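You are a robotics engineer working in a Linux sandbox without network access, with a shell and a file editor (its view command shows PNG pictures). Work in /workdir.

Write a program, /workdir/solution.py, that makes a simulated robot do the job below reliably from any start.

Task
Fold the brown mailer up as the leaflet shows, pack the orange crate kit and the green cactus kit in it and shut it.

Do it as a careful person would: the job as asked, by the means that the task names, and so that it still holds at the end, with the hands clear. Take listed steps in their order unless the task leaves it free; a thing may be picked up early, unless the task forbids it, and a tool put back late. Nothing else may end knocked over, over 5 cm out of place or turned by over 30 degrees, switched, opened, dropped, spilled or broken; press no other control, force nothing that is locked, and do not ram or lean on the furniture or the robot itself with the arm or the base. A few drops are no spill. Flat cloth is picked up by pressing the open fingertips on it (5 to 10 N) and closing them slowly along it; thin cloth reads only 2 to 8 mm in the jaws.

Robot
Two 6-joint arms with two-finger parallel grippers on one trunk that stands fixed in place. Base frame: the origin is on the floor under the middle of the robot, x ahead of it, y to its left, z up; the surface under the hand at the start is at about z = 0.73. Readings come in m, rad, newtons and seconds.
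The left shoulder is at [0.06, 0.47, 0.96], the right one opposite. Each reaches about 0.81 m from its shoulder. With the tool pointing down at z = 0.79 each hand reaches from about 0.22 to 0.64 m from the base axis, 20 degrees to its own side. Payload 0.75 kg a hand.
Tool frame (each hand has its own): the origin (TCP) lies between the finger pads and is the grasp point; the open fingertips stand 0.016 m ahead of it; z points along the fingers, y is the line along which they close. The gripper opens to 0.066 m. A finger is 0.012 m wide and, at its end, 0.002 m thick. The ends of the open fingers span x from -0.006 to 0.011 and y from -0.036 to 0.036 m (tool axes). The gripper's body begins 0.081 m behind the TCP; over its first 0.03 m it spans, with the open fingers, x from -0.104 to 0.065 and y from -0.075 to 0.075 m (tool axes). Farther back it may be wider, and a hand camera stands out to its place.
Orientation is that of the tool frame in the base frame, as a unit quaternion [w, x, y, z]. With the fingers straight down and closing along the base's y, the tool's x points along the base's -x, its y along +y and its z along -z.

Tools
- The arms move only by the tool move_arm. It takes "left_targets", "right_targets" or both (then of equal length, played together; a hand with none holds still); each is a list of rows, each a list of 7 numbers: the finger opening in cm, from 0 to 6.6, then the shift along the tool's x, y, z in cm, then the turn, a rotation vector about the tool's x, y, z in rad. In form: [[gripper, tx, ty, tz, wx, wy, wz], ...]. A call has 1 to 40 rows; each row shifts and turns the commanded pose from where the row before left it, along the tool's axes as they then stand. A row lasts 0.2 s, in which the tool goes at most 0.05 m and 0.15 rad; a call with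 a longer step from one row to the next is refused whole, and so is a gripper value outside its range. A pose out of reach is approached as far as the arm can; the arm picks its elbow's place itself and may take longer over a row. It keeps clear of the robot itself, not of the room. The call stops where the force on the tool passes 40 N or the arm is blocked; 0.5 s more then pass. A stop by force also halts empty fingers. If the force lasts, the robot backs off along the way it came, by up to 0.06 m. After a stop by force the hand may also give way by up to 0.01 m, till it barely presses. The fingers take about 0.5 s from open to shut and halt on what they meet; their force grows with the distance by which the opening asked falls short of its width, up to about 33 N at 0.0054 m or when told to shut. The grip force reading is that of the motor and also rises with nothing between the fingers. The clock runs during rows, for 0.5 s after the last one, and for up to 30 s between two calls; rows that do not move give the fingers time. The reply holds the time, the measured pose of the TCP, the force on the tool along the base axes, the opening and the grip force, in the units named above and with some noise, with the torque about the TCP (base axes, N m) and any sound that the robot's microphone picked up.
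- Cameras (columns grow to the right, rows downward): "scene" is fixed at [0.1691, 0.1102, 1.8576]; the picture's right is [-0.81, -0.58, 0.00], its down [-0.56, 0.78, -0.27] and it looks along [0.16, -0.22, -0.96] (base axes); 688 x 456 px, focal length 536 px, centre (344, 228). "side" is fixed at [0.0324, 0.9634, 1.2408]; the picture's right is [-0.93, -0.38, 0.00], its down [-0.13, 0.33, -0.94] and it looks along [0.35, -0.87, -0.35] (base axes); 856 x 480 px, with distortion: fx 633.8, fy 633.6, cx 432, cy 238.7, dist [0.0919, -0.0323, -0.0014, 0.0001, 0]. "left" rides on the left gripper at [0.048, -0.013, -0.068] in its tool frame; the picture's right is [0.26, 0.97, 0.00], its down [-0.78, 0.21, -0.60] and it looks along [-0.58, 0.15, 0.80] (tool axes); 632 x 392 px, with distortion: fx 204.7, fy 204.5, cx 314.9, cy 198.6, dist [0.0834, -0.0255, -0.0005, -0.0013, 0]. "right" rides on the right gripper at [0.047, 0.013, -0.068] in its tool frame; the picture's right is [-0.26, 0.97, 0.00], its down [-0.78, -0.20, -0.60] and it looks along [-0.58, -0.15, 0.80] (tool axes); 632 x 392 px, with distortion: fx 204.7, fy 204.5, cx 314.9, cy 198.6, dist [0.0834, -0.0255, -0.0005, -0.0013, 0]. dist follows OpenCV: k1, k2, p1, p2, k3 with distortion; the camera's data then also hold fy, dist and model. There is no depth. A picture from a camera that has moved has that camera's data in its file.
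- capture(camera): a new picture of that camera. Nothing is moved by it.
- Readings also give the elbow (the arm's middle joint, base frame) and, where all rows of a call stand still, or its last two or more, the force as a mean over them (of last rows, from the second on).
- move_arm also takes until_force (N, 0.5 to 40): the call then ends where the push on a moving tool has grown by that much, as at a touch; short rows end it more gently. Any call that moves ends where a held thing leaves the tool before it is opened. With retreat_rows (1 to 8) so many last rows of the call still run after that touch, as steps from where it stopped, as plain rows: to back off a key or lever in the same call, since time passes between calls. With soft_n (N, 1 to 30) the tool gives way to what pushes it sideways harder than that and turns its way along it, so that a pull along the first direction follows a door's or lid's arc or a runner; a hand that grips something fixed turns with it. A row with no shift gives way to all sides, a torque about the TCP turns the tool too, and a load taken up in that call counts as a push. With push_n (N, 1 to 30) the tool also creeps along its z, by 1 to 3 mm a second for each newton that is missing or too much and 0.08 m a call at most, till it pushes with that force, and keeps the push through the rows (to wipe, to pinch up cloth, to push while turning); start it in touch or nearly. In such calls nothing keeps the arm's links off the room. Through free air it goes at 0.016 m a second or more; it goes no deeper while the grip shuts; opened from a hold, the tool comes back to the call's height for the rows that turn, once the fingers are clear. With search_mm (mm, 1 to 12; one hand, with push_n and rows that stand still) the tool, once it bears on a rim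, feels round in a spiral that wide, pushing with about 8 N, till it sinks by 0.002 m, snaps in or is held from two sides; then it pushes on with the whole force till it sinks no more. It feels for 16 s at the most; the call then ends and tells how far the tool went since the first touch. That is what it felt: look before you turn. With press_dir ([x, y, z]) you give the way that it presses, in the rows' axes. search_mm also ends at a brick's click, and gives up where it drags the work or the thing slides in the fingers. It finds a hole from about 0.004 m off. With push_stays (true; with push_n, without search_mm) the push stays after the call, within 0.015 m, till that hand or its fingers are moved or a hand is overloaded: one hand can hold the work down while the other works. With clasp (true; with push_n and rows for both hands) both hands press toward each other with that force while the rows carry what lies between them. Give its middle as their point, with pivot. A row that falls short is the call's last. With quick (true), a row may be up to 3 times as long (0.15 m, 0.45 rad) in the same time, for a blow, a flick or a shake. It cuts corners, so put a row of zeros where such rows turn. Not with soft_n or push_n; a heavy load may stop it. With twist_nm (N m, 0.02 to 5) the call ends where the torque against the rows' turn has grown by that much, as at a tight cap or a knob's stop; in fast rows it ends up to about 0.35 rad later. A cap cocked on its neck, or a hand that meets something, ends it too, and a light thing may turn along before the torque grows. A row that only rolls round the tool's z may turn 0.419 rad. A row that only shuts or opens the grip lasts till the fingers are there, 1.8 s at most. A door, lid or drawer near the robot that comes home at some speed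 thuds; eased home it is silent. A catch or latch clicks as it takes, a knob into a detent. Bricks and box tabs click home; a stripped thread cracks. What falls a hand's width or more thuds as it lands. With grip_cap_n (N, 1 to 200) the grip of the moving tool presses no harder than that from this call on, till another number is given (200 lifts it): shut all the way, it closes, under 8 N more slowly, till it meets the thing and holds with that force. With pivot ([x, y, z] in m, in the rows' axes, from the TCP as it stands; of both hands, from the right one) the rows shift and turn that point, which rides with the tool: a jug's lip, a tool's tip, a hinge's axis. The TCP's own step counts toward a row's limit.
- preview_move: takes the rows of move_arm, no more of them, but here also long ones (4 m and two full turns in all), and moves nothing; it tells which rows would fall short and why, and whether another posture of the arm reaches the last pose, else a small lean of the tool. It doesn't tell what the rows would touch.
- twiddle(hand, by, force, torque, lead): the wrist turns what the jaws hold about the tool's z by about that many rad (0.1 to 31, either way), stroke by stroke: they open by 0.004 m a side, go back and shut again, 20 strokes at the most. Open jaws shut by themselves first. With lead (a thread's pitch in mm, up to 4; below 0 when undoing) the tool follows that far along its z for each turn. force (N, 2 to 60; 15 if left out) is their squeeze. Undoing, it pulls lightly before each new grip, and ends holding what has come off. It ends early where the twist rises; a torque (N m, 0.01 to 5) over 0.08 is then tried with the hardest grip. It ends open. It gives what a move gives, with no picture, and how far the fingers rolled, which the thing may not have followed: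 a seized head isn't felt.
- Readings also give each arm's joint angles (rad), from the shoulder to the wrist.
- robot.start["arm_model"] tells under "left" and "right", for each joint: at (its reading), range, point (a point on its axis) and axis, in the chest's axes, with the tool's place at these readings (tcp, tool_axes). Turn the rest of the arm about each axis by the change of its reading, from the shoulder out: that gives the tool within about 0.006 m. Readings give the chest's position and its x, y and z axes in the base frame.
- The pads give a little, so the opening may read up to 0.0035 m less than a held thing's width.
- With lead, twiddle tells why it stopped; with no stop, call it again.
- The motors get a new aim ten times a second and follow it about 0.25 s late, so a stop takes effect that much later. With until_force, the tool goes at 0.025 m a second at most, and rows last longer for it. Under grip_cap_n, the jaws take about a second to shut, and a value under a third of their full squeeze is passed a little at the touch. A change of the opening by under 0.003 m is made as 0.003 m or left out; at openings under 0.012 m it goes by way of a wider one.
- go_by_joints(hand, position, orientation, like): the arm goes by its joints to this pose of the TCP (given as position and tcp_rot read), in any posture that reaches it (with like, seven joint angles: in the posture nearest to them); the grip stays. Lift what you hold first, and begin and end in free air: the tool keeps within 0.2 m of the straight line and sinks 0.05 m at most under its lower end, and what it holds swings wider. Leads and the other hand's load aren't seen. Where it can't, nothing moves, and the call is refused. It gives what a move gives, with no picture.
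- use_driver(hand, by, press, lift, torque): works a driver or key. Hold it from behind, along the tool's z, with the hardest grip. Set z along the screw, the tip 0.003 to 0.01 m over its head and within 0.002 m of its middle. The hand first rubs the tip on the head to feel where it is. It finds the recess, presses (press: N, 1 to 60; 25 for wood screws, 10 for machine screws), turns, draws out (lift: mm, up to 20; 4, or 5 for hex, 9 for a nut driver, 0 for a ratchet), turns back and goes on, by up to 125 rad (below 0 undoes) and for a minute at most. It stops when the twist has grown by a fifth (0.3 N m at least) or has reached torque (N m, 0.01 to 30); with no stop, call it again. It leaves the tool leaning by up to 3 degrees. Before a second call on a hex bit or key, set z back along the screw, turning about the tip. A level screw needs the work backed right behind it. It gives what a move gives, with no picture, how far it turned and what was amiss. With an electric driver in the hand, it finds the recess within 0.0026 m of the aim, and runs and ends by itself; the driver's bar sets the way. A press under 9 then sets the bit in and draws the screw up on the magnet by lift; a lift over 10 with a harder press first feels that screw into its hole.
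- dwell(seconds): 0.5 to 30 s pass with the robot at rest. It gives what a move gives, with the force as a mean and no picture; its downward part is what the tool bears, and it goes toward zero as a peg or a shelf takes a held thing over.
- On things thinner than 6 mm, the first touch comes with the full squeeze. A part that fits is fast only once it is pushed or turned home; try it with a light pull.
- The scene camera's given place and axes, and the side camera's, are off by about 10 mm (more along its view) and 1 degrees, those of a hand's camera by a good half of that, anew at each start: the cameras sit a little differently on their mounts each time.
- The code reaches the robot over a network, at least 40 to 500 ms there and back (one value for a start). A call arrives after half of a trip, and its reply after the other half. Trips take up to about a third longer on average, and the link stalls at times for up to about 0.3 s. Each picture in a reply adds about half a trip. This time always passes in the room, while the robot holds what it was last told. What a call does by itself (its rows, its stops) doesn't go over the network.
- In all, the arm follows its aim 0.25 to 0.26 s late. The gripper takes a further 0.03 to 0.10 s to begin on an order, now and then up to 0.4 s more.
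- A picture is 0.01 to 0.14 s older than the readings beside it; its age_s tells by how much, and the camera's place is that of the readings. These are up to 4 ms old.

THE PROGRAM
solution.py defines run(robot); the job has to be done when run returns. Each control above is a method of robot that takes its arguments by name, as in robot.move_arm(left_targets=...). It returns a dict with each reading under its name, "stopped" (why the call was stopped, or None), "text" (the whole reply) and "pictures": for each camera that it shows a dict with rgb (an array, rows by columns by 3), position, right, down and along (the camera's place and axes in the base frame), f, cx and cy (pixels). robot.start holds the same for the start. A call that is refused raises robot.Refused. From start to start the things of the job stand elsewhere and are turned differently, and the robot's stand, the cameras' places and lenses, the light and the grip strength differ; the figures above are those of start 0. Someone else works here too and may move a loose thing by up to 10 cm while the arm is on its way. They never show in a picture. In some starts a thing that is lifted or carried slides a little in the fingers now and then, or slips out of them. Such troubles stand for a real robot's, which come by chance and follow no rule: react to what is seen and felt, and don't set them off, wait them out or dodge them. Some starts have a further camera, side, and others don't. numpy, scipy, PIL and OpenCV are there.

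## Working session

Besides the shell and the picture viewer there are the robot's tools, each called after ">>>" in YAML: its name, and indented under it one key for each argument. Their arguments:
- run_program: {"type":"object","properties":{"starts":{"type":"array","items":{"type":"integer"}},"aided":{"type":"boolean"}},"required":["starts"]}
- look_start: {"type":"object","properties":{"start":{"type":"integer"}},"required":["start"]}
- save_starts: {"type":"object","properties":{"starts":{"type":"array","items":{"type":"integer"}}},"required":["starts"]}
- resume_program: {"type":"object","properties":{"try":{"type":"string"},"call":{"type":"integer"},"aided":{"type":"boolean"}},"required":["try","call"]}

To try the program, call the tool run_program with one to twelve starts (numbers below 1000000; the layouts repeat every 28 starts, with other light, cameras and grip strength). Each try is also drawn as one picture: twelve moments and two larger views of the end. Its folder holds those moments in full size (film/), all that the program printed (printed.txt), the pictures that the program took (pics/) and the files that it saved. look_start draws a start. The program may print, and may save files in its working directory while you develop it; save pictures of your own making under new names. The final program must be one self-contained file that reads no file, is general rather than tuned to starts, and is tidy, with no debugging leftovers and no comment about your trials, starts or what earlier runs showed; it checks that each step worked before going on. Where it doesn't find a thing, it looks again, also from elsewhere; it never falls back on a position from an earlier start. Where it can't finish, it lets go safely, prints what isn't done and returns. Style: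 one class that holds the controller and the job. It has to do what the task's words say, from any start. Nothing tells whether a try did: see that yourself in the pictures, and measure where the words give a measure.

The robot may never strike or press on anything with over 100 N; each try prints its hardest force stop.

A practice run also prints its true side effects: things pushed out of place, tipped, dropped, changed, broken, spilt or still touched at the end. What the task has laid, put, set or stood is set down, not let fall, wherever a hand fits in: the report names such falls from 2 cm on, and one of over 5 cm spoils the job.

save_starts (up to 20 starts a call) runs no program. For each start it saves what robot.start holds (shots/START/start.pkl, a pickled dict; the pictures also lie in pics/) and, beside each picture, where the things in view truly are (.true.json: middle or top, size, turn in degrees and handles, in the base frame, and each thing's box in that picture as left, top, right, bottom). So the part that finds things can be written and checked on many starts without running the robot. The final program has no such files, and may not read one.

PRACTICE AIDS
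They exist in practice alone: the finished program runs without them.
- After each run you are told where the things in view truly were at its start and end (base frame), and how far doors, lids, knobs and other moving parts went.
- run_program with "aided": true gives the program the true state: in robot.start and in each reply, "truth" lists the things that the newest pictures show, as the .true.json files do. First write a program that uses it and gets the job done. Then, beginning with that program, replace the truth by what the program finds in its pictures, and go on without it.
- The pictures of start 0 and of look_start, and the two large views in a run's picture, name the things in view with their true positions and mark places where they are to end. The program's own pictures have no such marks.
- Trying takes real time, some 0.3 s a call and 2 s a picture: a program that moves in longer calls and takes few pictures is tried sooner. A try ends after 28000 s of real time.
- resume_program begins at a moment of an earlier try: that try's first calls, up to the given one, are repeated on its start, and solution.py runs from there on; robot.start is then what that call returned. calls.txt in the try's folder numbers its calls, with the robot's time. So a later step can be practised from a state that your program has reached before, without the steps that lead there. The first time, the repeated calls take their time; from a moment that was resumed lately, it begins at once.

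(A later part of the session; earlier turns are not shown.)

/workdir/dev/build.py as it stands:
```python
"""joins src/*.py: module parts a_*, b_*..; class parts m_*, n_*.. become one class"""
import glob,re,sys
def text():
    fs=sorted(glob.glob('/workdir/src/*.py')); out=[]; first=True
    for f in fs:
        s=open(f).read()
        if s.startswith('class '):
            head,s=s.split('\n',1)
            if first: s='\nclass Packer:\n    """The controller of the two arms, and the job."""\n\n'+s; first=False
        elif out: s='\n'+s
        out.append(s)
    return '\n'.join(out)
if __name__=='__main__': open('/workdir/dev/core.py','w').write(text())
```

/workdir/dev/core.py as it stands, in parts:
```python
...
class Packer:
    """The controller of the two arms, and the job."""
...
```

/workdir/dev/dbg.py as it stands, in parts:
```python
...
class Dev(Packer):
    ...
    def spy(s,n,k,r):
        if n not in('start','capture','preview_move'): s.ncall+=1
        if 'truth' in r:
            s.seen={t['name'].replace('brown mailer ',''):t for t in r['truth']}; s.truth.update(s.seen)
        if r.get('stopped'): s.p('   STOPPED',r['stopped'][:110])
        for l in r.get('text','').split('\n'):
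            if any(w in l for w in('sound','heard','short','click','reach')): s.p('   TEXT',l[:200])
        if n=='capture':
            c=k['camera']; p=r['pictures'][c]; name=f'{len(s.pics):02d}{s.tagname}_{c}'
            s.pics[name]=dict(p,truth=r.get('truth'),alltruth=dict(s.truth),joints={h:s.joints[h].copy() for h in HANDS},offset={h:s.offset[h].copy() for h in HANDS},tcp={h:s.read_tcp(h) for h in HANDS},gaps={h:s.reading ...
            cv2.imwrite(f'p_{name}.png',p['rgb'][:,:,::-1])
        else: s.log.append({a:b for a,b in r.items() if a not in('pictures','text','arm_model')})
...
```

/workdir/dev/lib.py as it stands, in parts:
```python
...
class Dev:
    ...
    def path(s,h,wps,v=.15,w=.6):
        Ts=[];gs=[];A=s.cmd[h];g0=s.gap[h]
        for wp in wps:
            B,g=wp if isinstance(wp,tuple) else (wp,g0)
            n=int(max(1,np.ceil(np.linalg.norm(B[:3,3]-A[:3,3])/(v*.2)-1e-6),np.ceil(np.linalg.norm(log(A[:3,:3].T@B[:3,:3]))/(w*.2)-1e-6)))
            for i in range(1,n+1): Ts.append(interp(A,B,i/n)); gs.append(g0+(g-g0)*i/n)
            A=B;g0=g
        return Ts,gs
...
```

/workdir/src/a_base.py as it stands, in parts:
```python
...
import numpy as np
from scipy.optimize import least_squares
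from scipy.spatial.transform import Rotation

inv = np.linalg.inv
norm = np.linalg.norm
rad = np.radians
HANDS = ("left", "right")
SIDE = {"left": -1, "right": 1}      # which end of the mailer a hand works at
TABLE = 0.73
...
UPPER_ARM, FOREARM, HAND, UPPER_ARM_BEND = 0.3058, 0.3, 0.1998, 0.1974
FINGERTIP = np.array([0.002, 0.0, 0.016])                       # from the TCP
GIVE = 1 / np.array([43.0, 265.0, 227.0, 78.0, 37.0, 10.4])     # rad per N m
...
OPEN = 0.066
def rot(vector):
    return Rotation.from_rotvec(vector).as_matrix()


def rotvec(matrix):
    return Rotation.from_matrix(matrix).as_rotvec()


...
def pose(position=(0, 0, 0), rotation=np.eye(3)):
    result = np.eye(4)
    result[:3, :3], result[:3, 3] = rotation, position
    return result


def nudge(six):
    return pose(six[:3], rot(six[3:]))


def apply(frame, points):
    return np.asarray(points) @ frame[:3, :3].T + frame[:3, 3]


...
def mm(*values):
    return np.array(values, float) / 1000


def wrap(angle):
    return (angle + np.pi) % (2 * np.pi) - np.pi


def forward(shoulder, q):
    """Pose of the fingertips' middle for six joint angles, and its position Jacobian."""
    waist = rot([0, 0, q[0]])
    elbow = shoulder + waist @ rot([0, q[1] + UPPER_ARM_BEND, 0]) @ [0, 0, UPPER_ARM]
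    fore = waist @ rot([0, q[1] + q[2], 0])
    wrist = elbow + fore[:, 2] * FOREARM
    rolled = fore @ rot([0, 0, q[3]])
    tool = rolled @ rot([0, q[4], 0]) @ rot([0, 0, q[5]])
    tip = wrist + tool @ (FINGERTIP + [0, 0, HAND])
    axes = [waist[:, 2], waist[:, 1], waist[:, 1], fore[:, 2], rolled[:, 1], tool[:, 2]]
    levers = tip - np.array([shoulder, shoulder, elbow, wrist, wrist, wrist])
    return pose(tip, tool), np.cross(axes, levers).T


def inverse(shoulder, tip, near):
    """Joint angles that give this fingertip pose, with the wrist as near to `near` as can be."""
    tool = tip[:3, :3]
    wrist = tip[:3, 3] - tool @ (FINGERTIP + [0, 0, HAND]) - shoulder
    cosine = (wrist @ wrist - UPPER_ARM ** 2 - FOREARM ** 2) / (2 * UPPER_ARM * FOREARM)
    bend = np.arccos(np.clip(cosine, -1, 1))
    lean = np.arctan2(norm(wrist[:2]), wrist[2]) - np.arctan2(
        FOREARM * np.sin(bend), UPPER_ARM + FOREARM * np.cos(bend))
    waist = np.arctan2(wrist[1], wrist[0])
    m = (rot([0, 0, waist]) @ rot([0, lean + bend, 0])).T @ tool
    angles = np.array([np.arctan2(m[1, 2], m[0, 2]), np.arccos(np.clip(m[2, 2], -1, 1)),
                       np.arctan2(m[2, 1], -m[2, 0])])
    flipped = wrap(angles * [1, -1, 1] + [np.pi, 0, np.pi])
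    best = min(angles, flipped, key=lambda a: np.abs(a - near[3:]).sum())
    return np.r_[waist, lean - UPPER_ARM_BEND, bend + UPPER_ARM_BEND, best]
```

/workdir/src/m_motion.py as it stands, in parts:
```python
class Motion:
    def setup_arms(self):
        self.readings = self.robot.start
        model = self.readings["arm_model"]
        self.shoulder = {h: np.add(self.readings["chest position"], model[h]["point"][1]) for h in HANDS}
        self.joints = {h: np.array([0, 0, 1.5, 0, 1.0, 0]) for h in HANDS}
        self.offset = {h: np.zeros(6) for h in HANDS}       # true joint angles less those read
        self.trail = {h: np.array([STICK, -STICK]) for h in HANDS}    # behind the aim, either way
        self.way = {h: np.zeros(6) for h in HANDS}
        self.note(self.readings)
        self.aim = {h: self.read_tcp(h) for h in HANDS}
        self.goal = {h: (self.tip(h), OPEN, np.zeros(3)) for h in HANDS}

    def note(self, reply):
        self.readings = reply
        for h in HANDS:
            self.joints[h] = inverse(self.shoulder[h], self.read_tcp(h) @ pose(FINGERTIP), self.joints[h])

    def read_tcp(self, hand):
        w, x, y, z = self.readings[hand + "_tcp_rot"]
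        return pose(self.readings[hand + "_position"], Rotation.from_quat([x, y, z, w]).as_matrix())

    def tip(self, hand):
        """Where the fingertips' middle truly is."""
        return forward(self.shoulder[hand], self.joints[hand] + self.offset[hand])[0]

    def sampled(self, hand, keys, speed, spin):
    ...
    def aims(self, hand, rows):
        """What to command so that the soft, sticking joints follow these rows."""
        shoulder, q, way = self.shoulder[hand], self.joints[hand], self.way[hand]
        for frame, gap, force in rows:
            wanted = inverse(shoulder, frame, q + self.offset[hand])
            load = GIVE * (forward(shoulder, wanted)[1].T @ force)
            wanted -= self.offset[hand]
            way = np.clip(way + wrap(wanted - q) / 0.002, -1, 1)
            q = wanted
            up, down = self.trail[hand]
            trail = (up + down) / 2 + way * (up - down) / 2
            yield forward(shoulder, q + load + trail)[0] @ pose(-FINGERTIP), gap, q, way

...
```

View /workdir/tmp/a.png

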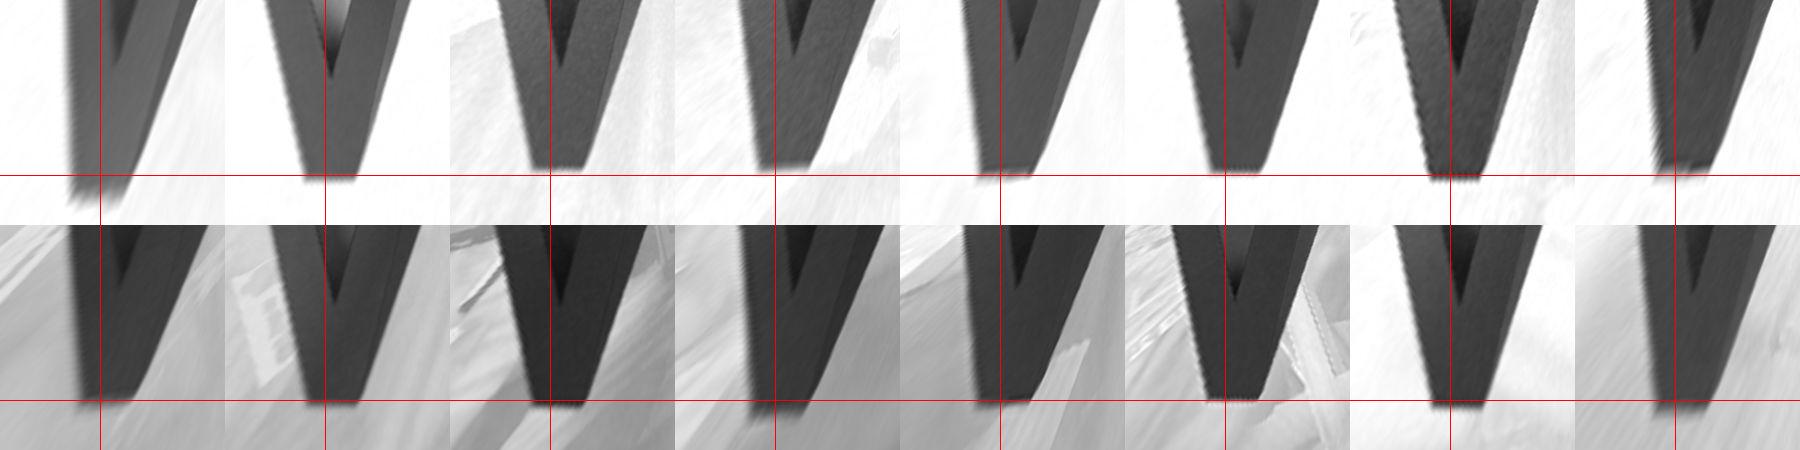

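```bash
cd /workdir; python3 - <<'E'
import re
s=open('src/a_base.py').read()
s=s.replace("FINGERTIP = np.array([0.002, 0.0, 0.016])                       # from the TCP","FINGERTIP = np.array([0.003, 0.0, 0.0163])                      # from the TCP")
s=s.replace("    return Rotation.from_rotvec(vector).as_matrix()","    return cv2.Rodrigues(np.array(vector, float))[0]")
s=s.replace("from scipy.optimize import least_squares\n","")
s=s.replace('''def forward(shoulder, q):
    """Pose of the fingertips' middle for six joint angles, and its position Jacobian."""''','''def forward(q):
    """Pose of the fingertips' middle, from the shoulder, and its position Jacobian."""''')
s=s.replace("elbow = shoulder + waist","elbow = waist").replace("np.array([shoulder, shoulder, elbow,","np.array([np.zeros(3), np.zeros(3), elbow,")
s=s.replace("def inverse(shoulder, tip, near):","def inverse(tip, near):").replace("(FINGERTIP + [0, 0, HAND]) - shoulder","(FINGERTIP + [0, 0, HAND])")
open('src/a_base.py','w').write(s)
s=open('src/m_motion.py').read()
s=s.replace('''self.shoulder = {h: np.add(self.readings["chest position"], model[h]["point"][1]) for h in HANDS}''','''self.shoulder = {h: pose(np.add(self.readings["chest position"], model[h]["point"][1])) for h in HANDS}''')
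s=s.replace('''        self.offset = {h: np.zeros(6) for h in HANDS}       # true joint angles less those read\n''','')
s=s.replace('''            self.joints[h] = inverse(self.shoulder[h], self.read_tcp(h) @ pose(FINGERTIP), self.joints[h])''','''            self.joints[h] = inverse(inv(self.shoulder[h]) @ self.read_tcp(h) @ pose(FINGERTIP), self.joints[h])''')
s=s.replace('''    def tip(self, hand):
        """Where the fingertips' middle truly is."""
        return forward(self.shoulder[hand], self.joints[hand] + self.offset[hand])[0]
''','''    def tip(self, hand, joints=None, state=None):
        """Where the fingertips' middle truly is."""
        offset, stand, _ = (self.state if state is None else state)[PART[hand]].reshape(3, 6)
        return self.shoulder[hand] @ nudge(stand) @ forward((self.joints[hand] if joints is None else joints) + offset)[0]
''')
s=s.replace('''        shoulder, q, way = self.shoulder[hand], self.joints[hand], self.way[hand]
''','''        shoulder, q, way = self.shoulder[hand], self.joints[hand], self.way[hand]
        offset, stand, _ = self.state[PART[hand]].reshape(3, 6)
''')
s=s.replace('''            wanted = inverse(shoulder, frame, q + self.offset[hand])
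            load = GIVE * (forward(shoulder, wanted)[1].T @ force)
            wanted -= self.offset[hand]
''','''            wanted = inverse(inv(shoulder @ nudge(stand)) @ frame, q + offset) - offset
            load = GIVE * (forward(wanted)[1].T @ force)
''')
s=s.replace("yield forward(shoulder, q + load + trail)[0]","yield shoulder @ forward(q + load + trail)[0]")
open('src/m_motion.py','w').write(s)
s=open('dev/dbg.py').read()
s=s.replace("offset={h:s.offset[h].copy() for h in HANDS},","state=s.state.copy(),spread=s.spread.copy(),fold=dict(s.fold),").replace(",box=getattr(s,'box',None)","")
open('dev/dbg.py','w').write(s)
E
cat > src/b_mailer.py <<'E'
# The mailer's own frame lies under the middle of its floor: x to the right, y to the lid.
# A panel: the panel it hangs on, a point and the axis of its crease, its outline in the flat blank (mm).
def mirrored(half):
    return half + [(-x, y) for x, y in half[::-1]]


def make_panels():
    panels = {
        "floor": (None, (0, 0), (0, 0), mirrored([(88, -56.5), (88, 56.5)])),
        "front": ("floor", (0, -56.5), (-1, 0),
                  mirrored([(3, -109.5), (8, -112), (11, -120), (85, -120), (85, -56.5)])),
        "back": ("floor", (0, 56.5), (1, 0), mirrored([(85, 56.5), (85, 119.5)])),
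        "lid": ("back", (0, 119.5), (1, 0), mirrored([(76.5, 119.5), (76.5, 229.5)])),
        "tuck": ("lid", (0, 229.5), (1, 0),
                 mirrored([(73, 229.5), (73, 264), (71, 274), (66, 280), (60, 284), (51, 286)])),
    }
    ear = [(85, 59.5), (134, 59.5), (138, 64), (138, 101), (113, 115), (85, 117)]
    wing = [(76.5, 122), (90, 124), (100, 130), (112, 142), (122, 154), (132, 169), (132, 203), (76.5, 222)]
    for hand, side in SIDE.items():
        for name, parent, outline in (
                ("outer", "floor", [(88, -57), (151, -57), (151, 57), (88, 57)]),
                ("top", hand + " outer", [(151, -53.5), (158, -53.5), (158, 53.5), (151, 53.5)]),
                ("inner", hand + " top", [(158, -53.5), (220, -50.5), (220, 50.5), (158, 53.5)]),
                ("front ear", "front", [(x, -y) for x, y in ear]),
                ("back ear", "back", ear),
                ("wing", "lid", wing)):
            panels[f"{hand} {name}"] = (parent, (side * outline[0][0], 0), (0, -side),
                                        [(side * x, y) for x, y in outline])
    return panels


PANELS = make_panels()
CARD = 0.003


def panel_frames(fold):
    """For each panel, the map from the flat blank to where the crease angles (degrees) put it."""
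    frames = {}
    for name, (parent, point, axis, _) in PANELS.items():
        crease = mm(*point, 1.5)
        swing = pose(crease, rot(np.r_[axis, 0] * rad(fold.get(name, 0)))) @ pose(-crease)
        frames[name] = frames[parent] @ swing if parent else np.eye(4)
    return frames


def corners(name, height=CARD):
    outline = np.array(PANELS[name][3]) / 1000
    return np.c_[outline, np.full(len(outline), height)]


# The flat blank as it looks from above, on a grid.
CELL = 0.0015
GRID = np.dstack(np.meshgrid(np.arange(-170, 171) * CELL, np.arange(-100, 214) * CELL, CARD))


def painted(outlines):
    """Share of each grid cell that these outlines (mm) cover."""
    fine = 4
    image = np.zeros((GRID.shape[0] * fine, GRID.shape[1] * fine), np.uint8)
    for outline in outlines:
        cells = (np.array(outline) / 1000 - GRID[0, 0, :2]) / CELL
        cv2.fillPoly(image, [np.round((cells * fine + (fine - 1) / 2) * 16).astype(np.int32)], 255, shift=4)
    return cv2.resize(image, GRID.shape[1::-1], interpolation=cv2.INTER_AREA).astype(np.float32) / 255


def blur(image, sigma):
    return cv2.GaussianBlur(image, (0, 0), sigma)


def make_template():
    """Pinkness and brightness of the blank: card is pinker than wood, creases and slots are dark."""
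    def bar(x0, x1, y0, y1):
        return [(x0, y0), (x1, y0), (x1, y1), (x0, y1)]

    creases = [bar(-half, half, y - 2, y + 2) for half, y in ((88, -56.5), (88, 56.5), (77, 119.5), (73, 229.5))]
    slots, slits = [], []
    for s in (-1, 1):
        creases += [bar(s * x - 2, s * x + 2, y0, y1) for x, y0, y1 in (
            (88, -57, 57), (151, -55, 55), (158, -54, 54), (85, 59, 118), (85, -118, -59), (76.5, 122, 222))]
        for t in (-1, 1):
            slots.append(bar(s * 78.7, s * 83.3, t * 18, t * 42))
            slits.append(bar(s * 86, s * 135, t * 57.3, t * 59.2))
    card = painted([panel[3] for panel in PANELS.values()] + slits)
    crease = blur(painted(creases), 1)
    return card + 0.5 * crease, -0.12 * crease - 0.5 * painted(slots + slits)


TEMPLATE = make_template()
E
cat > src/c_vision.py <<'E'
# What the pictures have to tell: each arm's joint offsets, stand and camera mount,
# the fixed cameras' mounts, and the mailer's x, y and yaw. With their spread at the start.
PART = {"left": slice(0, 18), "right": slice(18, 36), "scene": slice(36, 42), "side": slice(42, 48),
        "mailer": slice(48, 51)}
ARM_SPREAD = [12, 6, 6, 40, 35, 40, 5, 5, 3, 4, 4, 1, 3.5, 3.5, 6, 7, 8, 5]
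SPREAD = np.array(2 * ARM_SPREAD + 2 * [10, 10, 20, 15, 15, 15] + [1, 1, 1]) / 1000


def given_pose(picture):
    u, _, v = np.linalg.svd(np.array([picture["right"], picture["down"], picture["along"]]).T)
    return pose(picture["position"], u @ v)


def pixels(picture, points):
    """Where points, given in the camera's frame, show in its picture."""
    depth = np.maximum(points[..., 2], 1e-4)
    x, y = points[..., 0] / depth, points[..., 1] / depth
    if "dist" in picture:
        k1, k2, p1, p2, k3 = picture["dist"]
        r = np.minimum(x * x + y * y, 3.6)
        scale = 1 + r * (k1 + r * (k2 + r * k3))
        x, y = x * scale + 2 * p1 * x * y + p2 * (r + 2 * x * x), y * scale + p1 * (r + 2 * y * y) + 2 * p2 * x * y
    return np.stack([picture["cx"] - 0.5 + picture["f"] * x,
                     picture["cy"] - 0.5 + picture.get("fy", picture["f"]) * y], -1).astype(np.float32)


def sample(image, at):
    return cv2.remap(image, at[..., 0], at[..., 1], cv2.INTER_LINEAR, borderValue=0)


def features(rgb):
    """Pinkness, log brightness, and whether a pixel has the colour of card or wood."""
    red, green, blue = cv2.split(np.log(blur(rgb.astype(np.float32), 0.7) + 4))
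    pink = red - green - 0.42 * (green - blue)
    warm = blur(red - blue, 1.5)
    brown = ((warm > 0.13) & (warm < 0.8) & (np.abs(blur(pink, 1.5)) < 0.12)).astype(np.uint8)
    square = np.ones((5, 5), np.uint8)
    brown = cv2.erode(cv2.morphologyEx(brown, cv2.MORPH_CLOSE, square), square)
    return np.dstack([pink, green, brown.astype(np.float32)])


def band(image, valid, sigma):
    """Detail of about this size, from the valid cells only."""
    fine, coarse = (blur(image * valid, s) / (blur(valid, s) + 1e-3) for s in (sigma, 3.5 * sigma))
    return fine - coarse


def search_blank(picture, seen, camera, yaws, centre, reach):
    """Best match of the flat blank on the table within reach of a place: its score, x, y and yaw."""
    step, half = 2 * CELL, 100
    span = np.arange(-half - int(reach / step), half + int(reach / step) + 1) * step
    table = np.dstack(np.meshgrid(centre[0] + span, centre[1] + span, TABLE + CARD))
    points = apply(inv(camera), table)
    top = sample(seen, pixels(picture, points))
    valid = ((top[..., 2] > 0.99) & (points[..., 2] > 0.02)).astype(np.float32)
    layers = []
    for channel, sigma, floor in ((0, 1.5, 0.003), (1, 1.0, 0.01)):
        detail = band(top[..., channel], valid, sigma) * valid
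        layers.append(detail / np.sqrt(blur(detail ** 2, 8) / (blur(valid, 8) + 1e-3) + floor ** 2))
    models = [band(t, np.ones_like(t), s) for t, s in zip(TEMPLATE, (3, 2))]
    models[1] = np.clip(models[1], -0.04, 0.04)
    local = np.dstack(np.meshgrid(*2 * [np.arange(-half, half + 1) * step]))
    best = (-np.inf,)
    for yaw in yaws:
        cells = ((local @ rot([0, 0, yaw])[:2, :2] - GRID[0, 0, :2]) / CELL).astype(np.float32)
        score = 0
        for layer, model in zip(layers, models):
            turned = sample(model, cells)
            score = score + cv2.matchTemplate(layer, turned / norm(turned), cv2.TM_CCORR)
        _, peak, _, (column, row) = cv2.minMaxLoc(score)
        best = max(best, (peak, centre[0] + span[column + half], centre[1] + span[row + half], yaw))
    return best


def fit_blank(picture, seen, start, spread, usable, scales):
    """Aligns the template with a picture, from the blank's pose `start` in the camera's frame.

    Returns the small move (in the blank's frame) that fits best, how well the picture tells it,
    and how alike the two then are.
    """
    prior, move = inv(spread), np.zeros(6)
    for sigma in scales:
        blank = start @ nudge(move)
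        points = apply(blank, GRID)
        top = sample(seen, pixels(picture, points))
        valid = ((top[..., 2] > 0.99) & (points[..., 2] > 0.02) & usable).astype(np.float32)
        eye = inv(blank)[:3, 3]
        rays = GRID - eye
        distance = norm(rays, axis=-1)
        coarseness = distance / picture["f"] * np.sqrt(distance / max(eye[2], 0.01)) / CELL
        weight = valid * blur(valid, sigma) ** 2 / (1 + (coarseness / sigma) ** 2)
        information, pull, likeness = np.zeros((6, 6)), np.zeros(6), 0
        for channel, least_gain, least_slope in ((0, 0.012, 0.016), (1, 0.5, 0.0016)):
            found, model = band(top[..., channel], valid, sigma), band(TEMPLATE[channel], valid, sigma)
            dy, dx = np.gradient(model, CELL)
            edge = (weight > 0.02) & (np.hypot(dx, dy) > least_slope / sigma / CELL)
            if edge.sum() < 50:
                continue
            w, found, model, ray = weight[edge], found[edge], model[edge], rays[edge]
            gain = max(w @ (found * model) / (w @ model ** 2), least_gain)
            likeness += w @ (found * model) / np.sqrt((w @ model ** 2) * (w @ found ** 2)) / 2
            slope = gain * np.c_[dx[edge], dy[edge], -(dx[edge] * ray[:, 0] + dy[edge] * ray[:, 1]) / ray[:, 2]]
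            jacobian = np.c_[slope, np.cross(GRID[edge], slope)]
            miss = found - gain * model
            noise = 2.25 * (w @ miss ** 2) / w.sum()
            w = w / (noise + miss ** 2) / (8 * sigma ** 2)
            information += jacobian.T @ (jacobian * w[:, None])
            pull -= jacobian.T @ (w * miss)
        move += np.linalg.solve(information + prior, pull - prior @ move)
    return move, information, likeness


TIP_CORNERS = np.array([[x, y * OPEN / 2, 0] for y in (-1, 1) for x in (-0.0048, 0.0048)])


def find_tip_corners(picture, bright, tips):
    """Pixels of the open fingertips' corners; `tips` is their expected pose in the camera's frame."""
    found, zoom, half = [], 4, 45
    for corner in TIP_CORNERS:
        at = pixels(picture, apply(tips, corner * [0, 1, 1] + mm((0, 0, 0), (1, 0, 0), (0, 0, 1))))
        span = np.arange(-half * zoom, half * zoom) / zoom
        window = np.dstack(np.meshgrid(at[0, 0] + span, at[0, 1] + span)).astype(np.float32)
        patch = sample(bright, window)
        dark = (patch < np.mean(np.percentile(patch, [8, 75]))).astype(np.uint8)
        _, labels, sizes, _ = cv2.connectedComponentsWithStats(dark)
        finger = window[labels == 1 + np.argmax(sizes[1:, cv2.CC_STAT_AREA])]
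        across, along = ((finger - at[0]) @ inv(at[1:] - at[0])).T
        found.append(finger[np.argmax(along + 0.6 * np.sign(corner[0]) * across)])
    return np.array(found)
E
cat > src/l_init.py <<'E'
class Init:
    def __init__(self, robot):
        self.robot = robot
        self.heard = ""
        self.state = np.zeros(len(SPREAD))
        self.spread = np.diag(SPREAD ** 2)
        self.fold = {}
        self.setup_arms()
E
cat > src/n_seeing.py <<'E'
class Seeing:
    def capture(self, camera):
        """A picture, with what is needed to place its camera."""
        picture = dict(self.robot.capture(camera=camera)["pictures"][camera], camera=camera)
        picture["given"] = given_pose(picture)
        if camera in HANDS:
            picture["joints"] = self.joints[camera]
            picture["given"] = inv(self.read_tcp(camera) @ pose(FINGERTIP)) @ picture["given"]
        picture["seen"] = features(picture["rgb"])
        return picture

    def camera_pose(self, picture, state=None):
        state = self.state if state is None else state
        camera = picture["camera"]
        if camera in HANDS:
            return self.tip(camera, picture["joints"], state) @ nudge(state[PART[camera]][12:]) @ picture["given"]
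        return picture["given"] @ nudge(state[PART[camera]])

    def mailer(self, state=None):
        x, y, yaw = (self.state if state is None else state)[PART["mailer"]]
        return pose([x, y, TABLE], rot([0, 0, yaw]))

    def derivative(self, function, *parts):
        base = function(self.state)
        jacobian = np.zeros((len(base), len(self.state)))
        for part in parts:
            for i in range(PART[part].start, PART[part].stop):
                jacobian[:, i] = (function(self.state + 1e-5 * np.eye(len(self.state))[i]) - base) / 1e-5
        return jacobian

    def correct(self, jacobian, miss, noise):
        """A Kalman step."""
        gain = self.spread @ jacobian.T @ inv(jacobian @ self.spread @ jacobian.T + noise)
        self.state = self.state + gain @ miss
        self.spread = self.spread - gain @ jacobian @ self.spread
        self.spread = (self.spread + self.spread.T) / 2

    def doubt(self, shift, degrees):
        """The mailer may have moved by about so much."""
        part = PART["mailer"]
        self.spread[part, part] += np.diag([shift, shift, rad(degrees)]) ** 2

    def find_blank(self, picture, anywhere):
        """Searches a picture for the flat blank and, if it shows, takes it to be there."""
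        x, y, yaw = self.state[PART["mailer"]]
        if anywhere:
            yaws, centre, reach = rad(np.arange(-180, 180, 3)), (0.4, -0.05), 0.4
        else:
            yaws, centre, reach = yaw + rad(np.arange(-9, 10, 1.5)), (x, y), 0.07
        return search_blank(picture, picture["seen"], self.camera_pose(picture), yaws, centre, reach)

    def measure_flat(self, picture, guess=None):
        """Learns from the panels that lie flat in a picture. Returns how well they matched."""
        def blank(state):
            return inv(self.camera_pose(picture, state)) @ self.mailer(state)

        def deviation(state):
            change = inv(expected) @ blank(state)
            return np.r_[change[:3, 3], rotvec(change[:3, :3])]

        expected = blank(self.state)
        jacobian = self.derivative(deviation, picture["camera"], "mailer")
        floor = np.diag(mm(0.4, 0.4, 0.4, 1.5, 1.5, 1.5) ** 2)
        spread = jacobian @ self.spread @ jacobian.T + floor
        start = np.zeros(6)
        if guess is not None:
            start = deviation(np.r_[self.state[:-3], guess])
        seen, usable = self.flat_only(picture, expected)
        rough = np.sqrt(spread[0, 0] + spread[1, 1]) > 0.003
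        scales = (6, 6, 4, 4, 3, 3, 2, 2, 1.4, 1, 1) if rough else (3, 2, 2, 1.4, 1, 1)
        move, information, likeness = fit_blank(picture, seen, expected @ nudge(start), spread, usable, scales)
        if likeness > 0.3:
            noise = inv(information + 1e-3 * inv(spread))
            change = nudge(start) @ nudge(move)
            miss = np.r_[change[:3, 3], rotvec(change[:3, :3])] + noise @ inv(spread) @ move
            self.correct(jacobian, miss, noise + floor)
        return likeness

    def flat_only(self, picture, blank):
        """The picture without the raised panels, and the part of the template that still holds."""
        frames = panel_frames(self.fold)
        raised = [name for name, frame in frames.items() if not np.allclose(frame, np.eye(4))]
        seen = picture["seen"].copy()
        hidden = np.zeros(seen.shape[:2], np.uint8)
        for name in raised:
            outline = corners(name)
            outline = np.vstack([np.linspace(a, b, 6) for a, b in zip(outline, np.roll(outline, -1, 0))])
            at = pixels(picture, apply(blank @ frames[name], outline))
            cv2.fillPoly(hidden, [np.clip(at, -3000, 3000).astype(np.int32)], 1)
        margin = 15 if picture["camera"] in HANDS else 7
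        seen[..., 2] *= 1 - cv2.dilate(hidden, np.ones((margin, margin), np.uint8))
        return seen, cv2.dilate(painted([PANELS[name][3] for name in raised]), np.ones((7, 7))) == 0

    def measure_fingers(self, pictures):
        """Learns the camera's mount from where the open fingertips show in its pictures."""
        picture, hand = pictures[0], pictures[0]["camera"]

        def tips(state):
            return inv(nudge(state[PART[hand]][12:]) @ picture["given"])

        def expected(state):
            return pixels(picture, apply(tips(state), TIP_CORNERS)).astype(float).ravel()

        bright = np.max([p["rgb"][..., 0] for p in pictures], 0).astype(np.float32)
        miss = find_tip_corners(picture, bright, tips(self.state)).ravel() - expected(self.state)
        jacobian, noise = self.derivative(expected, hand), 0.8 ** 2 * np.eye(8)
        if miss @ inv(jacobian @ self.spread @ jacobian.T + noise) @ miss < 60:
            self.correct(jacobian, miss, noise)
        return miss
E
sed -i 's/, -1).astype(np.float32)$/, -1)/; s/    return cv2.remap(image, at\[..., 0\], at\[..., 1\], cv2.INTER_LINEAR, borderValue=0)/    return cv2.remap(image, at.astype(np.float32), None, cv2.INTER_LINEAR, borderValue=0)/' src/c_vision.py; sed -i 's/.astype(float).ravel()/.ravel()/' src/n_seeing.py
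python3 dev/build.py
cat > dev/mock.py <<'E'
import pickle,glob,json,time
from core import *
np.set_printoptions(precision=1,suppress=True,linewidth=190)
class R:
    def __init__(s,n): s.start=pickle.load(open(f'/workdir/shots/{n%28}/start.pkl','rb'))
def packer(n): return Packer(R(n))
def asp(p,cam):
    p=dict(p,camera=cam); p['given']=given_pose(p)
    if cam in HANDS: p['given']=inv(p['tcp'][cam]@pose(FINGERTIP))@p['given']; p['alljoints']=p['joints']; p['joints']=p['joints'][cam]
    p['seen']=features(p['rgb']); return p
E
cat > tmp/g1.py <<'E'
import sys; sys.path.insert(0,'dev')
from mock import *
for n in range(28):
    k=packer(n); p=asp(k.robot.start['pictures']['scene'],'scene'); t=time.time()
    m=[t for t in json.load(open(f'shots/{n}/pics/000_scene.true.json'))['things'] if t['name']=='brown mailer'][0]
    s,x,y,a=k.find_blank(p,True); t1=time.time()-t; k.state[-3:]=x,y,a; k.doubt(.01,3); l=k.measure_flat(p)
    print(n,round(s),np.array([x-m['centre'][0],y-m['centre'][1]])*1000,round(np.degrees(wrap(a-rad(m['yaw']))),1),round(l,2),round(t1,1),end=' | ' if n%2==0 else '\n')
E
python3 tmp/g1.py
```

```text
0 110 [-17.  29.] 0.0 0.45 0.4 | 1 90 [-1.  1.] 0.0 0.4 0.4
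2 103 [14.  4.] 0.0 0.44 0.4 | 3 102 [15. -5.] -1.0 0.47 0.4
4 84 [10. -9.] 1.0 0.3 0.4 | 5 88 [ -6. -37.] 1.0 0.35 0.4
6 99 [ 5. 25.] 1.0 0.49 0.4 | 7 119 [23. -1.] 1.0 0.45 0.4
8 84 [ 10. -11.] -1.0 0.4 0.4 | 9 114 [6. 6.] -1.0 0.32 0.4
10 83 [-7. -6.] 1.0 0.34 0.4 | 11 118 [15.  4.] 0.0 0.31 0.4
12 99 [-13.   8.] -2.0 0.31 0.4 | 13 84 [26. -7.] -2.0 0.4 0.4
14 105 [-8. 31.] -1.0 0.45 0.4 | 15 111 [ 3. 19.] 1.0 0.37 0.4
16 107 [18. 23.] -1.0 0.36 0.4 | 17 68 [ 2. 15.] -2.0 0.38 0.4
18 95 [ -3. -21.] -1.0 0.32 0.4 | 19 84 [ 4. -9.] -1.0 0.42 0.4
20 87 [20.  6.] 0.0 0.36 0.4 | 21 81 [25. 10.] 0.0 0.31 0.4
22 90 [-28. -15.] 0.0 0.34 0.4 | 23 112 [ 5. -5.] -1.0 0.42 0.4
24 94 [-1. -2.] 0.0 0.34 0.4 | 25 69 [10.  6.] 0.0 0.15 0.4
26 75 [-6.  9.] 1.0 0.26 0.3 | 27 115 [-7. -5.] 0.0 0.31 0.4
```

```bash
cd /workdir && ls -la . src dev runs
```

```text
.:
total 44
drwxr-xr-x  9 agent agent 4096 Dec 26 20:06 .
drwxr-xr-x 22 root  root  4096 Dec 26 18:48 ..
drwxr-xr-x  3 agent agent 4096 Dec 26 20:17 dev
drwxr-xr-x  2 agent agent 4096 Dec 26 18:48 pics
drwxr-xr-x 20 agent agent 4096 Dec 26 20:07 runs
drwxr-xr-x 30 agent agent 4096 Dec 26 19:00 shots
-rw-r--r--  1 agent agent 1387 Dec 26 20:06 solution.py
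drwxr-xr-x  2 agent agent 4096 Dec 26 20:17 src
drwxr-xr-x  3 agent agent 4096 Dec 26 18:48 start0
drwxr-xr-x  2 agent agent 4096 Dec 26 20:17 tmp

dev:
total 76
drwxr-xr-x 3 agent agent  4096 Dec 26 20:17 .
drwxr-xr-x 9 agent agent  4096 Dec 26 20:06 ..
drwxr-xr-x 2 agent agent  4096 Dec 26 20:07 __pycache__
-rw-r--r-- 1 agent agent   560 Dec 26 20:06 build.py
-rw-r--r-- 1 agent agent 24837 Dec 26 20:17 core.py
-rw-r--r-- 1 agent agent  3195 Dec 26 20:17 dbg.py
-rw-r--r-- 1 agent agent  4824 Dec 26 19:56 flat.py
-rw-r--r-- 1 agent agent   777 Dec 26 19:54 kin.py
-rw-r--r-- 1 agent agent  7846 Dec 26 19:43 lib.py
-rw-r--r-- 1 agent agent   489 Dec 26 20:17 mock.py
-rw-r--r-- 1 agent agent  1253 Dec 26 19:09 tile.py

runs:
total 80
drwxr-xr-x 20 agent agent 4096 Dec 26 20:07 .
drwxr-xr-x  9 agent agent 4096 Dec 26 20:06 ..
drwxr-xr-x  4 agent agent 4096 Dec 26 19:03 003_start6
drwxr-xr-x  4 agent agent 4096 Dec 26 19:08 004_start6
drwxr-xr-x  4 agent agent 4096 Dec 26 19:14 005_start6
drwxr-xr-x  4 agent agent 4096 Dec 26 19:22 006_start6
drwxr-xr-x  4 agent agent 4096 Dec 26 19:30 007_start6
drwxr-xr-x  3 agent agent 4096 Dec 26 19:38 008_start6
drwxr-xr-x  4 agent agent 4096 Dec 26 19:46 009_start34
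drwxr-xr-x  4 agent agent 4096 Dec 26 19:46 009_start6
drwxr-xr-x  4 agent agent 4096 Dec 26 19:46 009_start62
drwxr-xr-x  4 agent agent 4096 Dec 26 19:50 010_start118
drwxr-xr-x  4 agent agent 4096 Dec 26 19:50 010_start34
drwxr-xr-x  4 agent agent 4096 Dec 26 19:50 010_start6
drwxr-xr-x  4 agent agent 4096 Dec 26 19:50 010_start62
drwxr-xr-x  4 agent agent 4096 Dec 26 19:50 010_start90
drwxr-xr-x  4 agent agent 4096 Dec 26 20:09 011_start18
drwxr-xr-x  4 agent agent 4096 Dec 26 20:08 011_start21
drwxr-xr-x  4 agent agent 4096 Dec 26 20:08 011_start23
drwxr-xr-x  4 agent agent 4096 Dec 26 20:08 011_start6

src:
total 44
drwxr-xr-x 2 agent agent 4096 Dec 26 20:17 .
drwxr-xr-x 9 agent agent 4096 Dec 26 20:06 ..
-rw-r--r-- 1 agent agent 3373 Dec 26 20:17 a_base.py
-rw-r--r-- 1 agent agent 3960 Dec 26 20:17 b_mailer.py
-rw-r--r-- 1 agent agent 6766 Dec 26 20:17 c_vision.py
-rw-r--r-- 1 agent agent  229 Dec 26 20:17 l_init.py
-rw-r--r-- 1 agent agent 4962 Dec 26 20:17 m_motion.py
-rw-r--r-- 1 agent agent 5509 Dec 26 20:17 n_seeing.py
```

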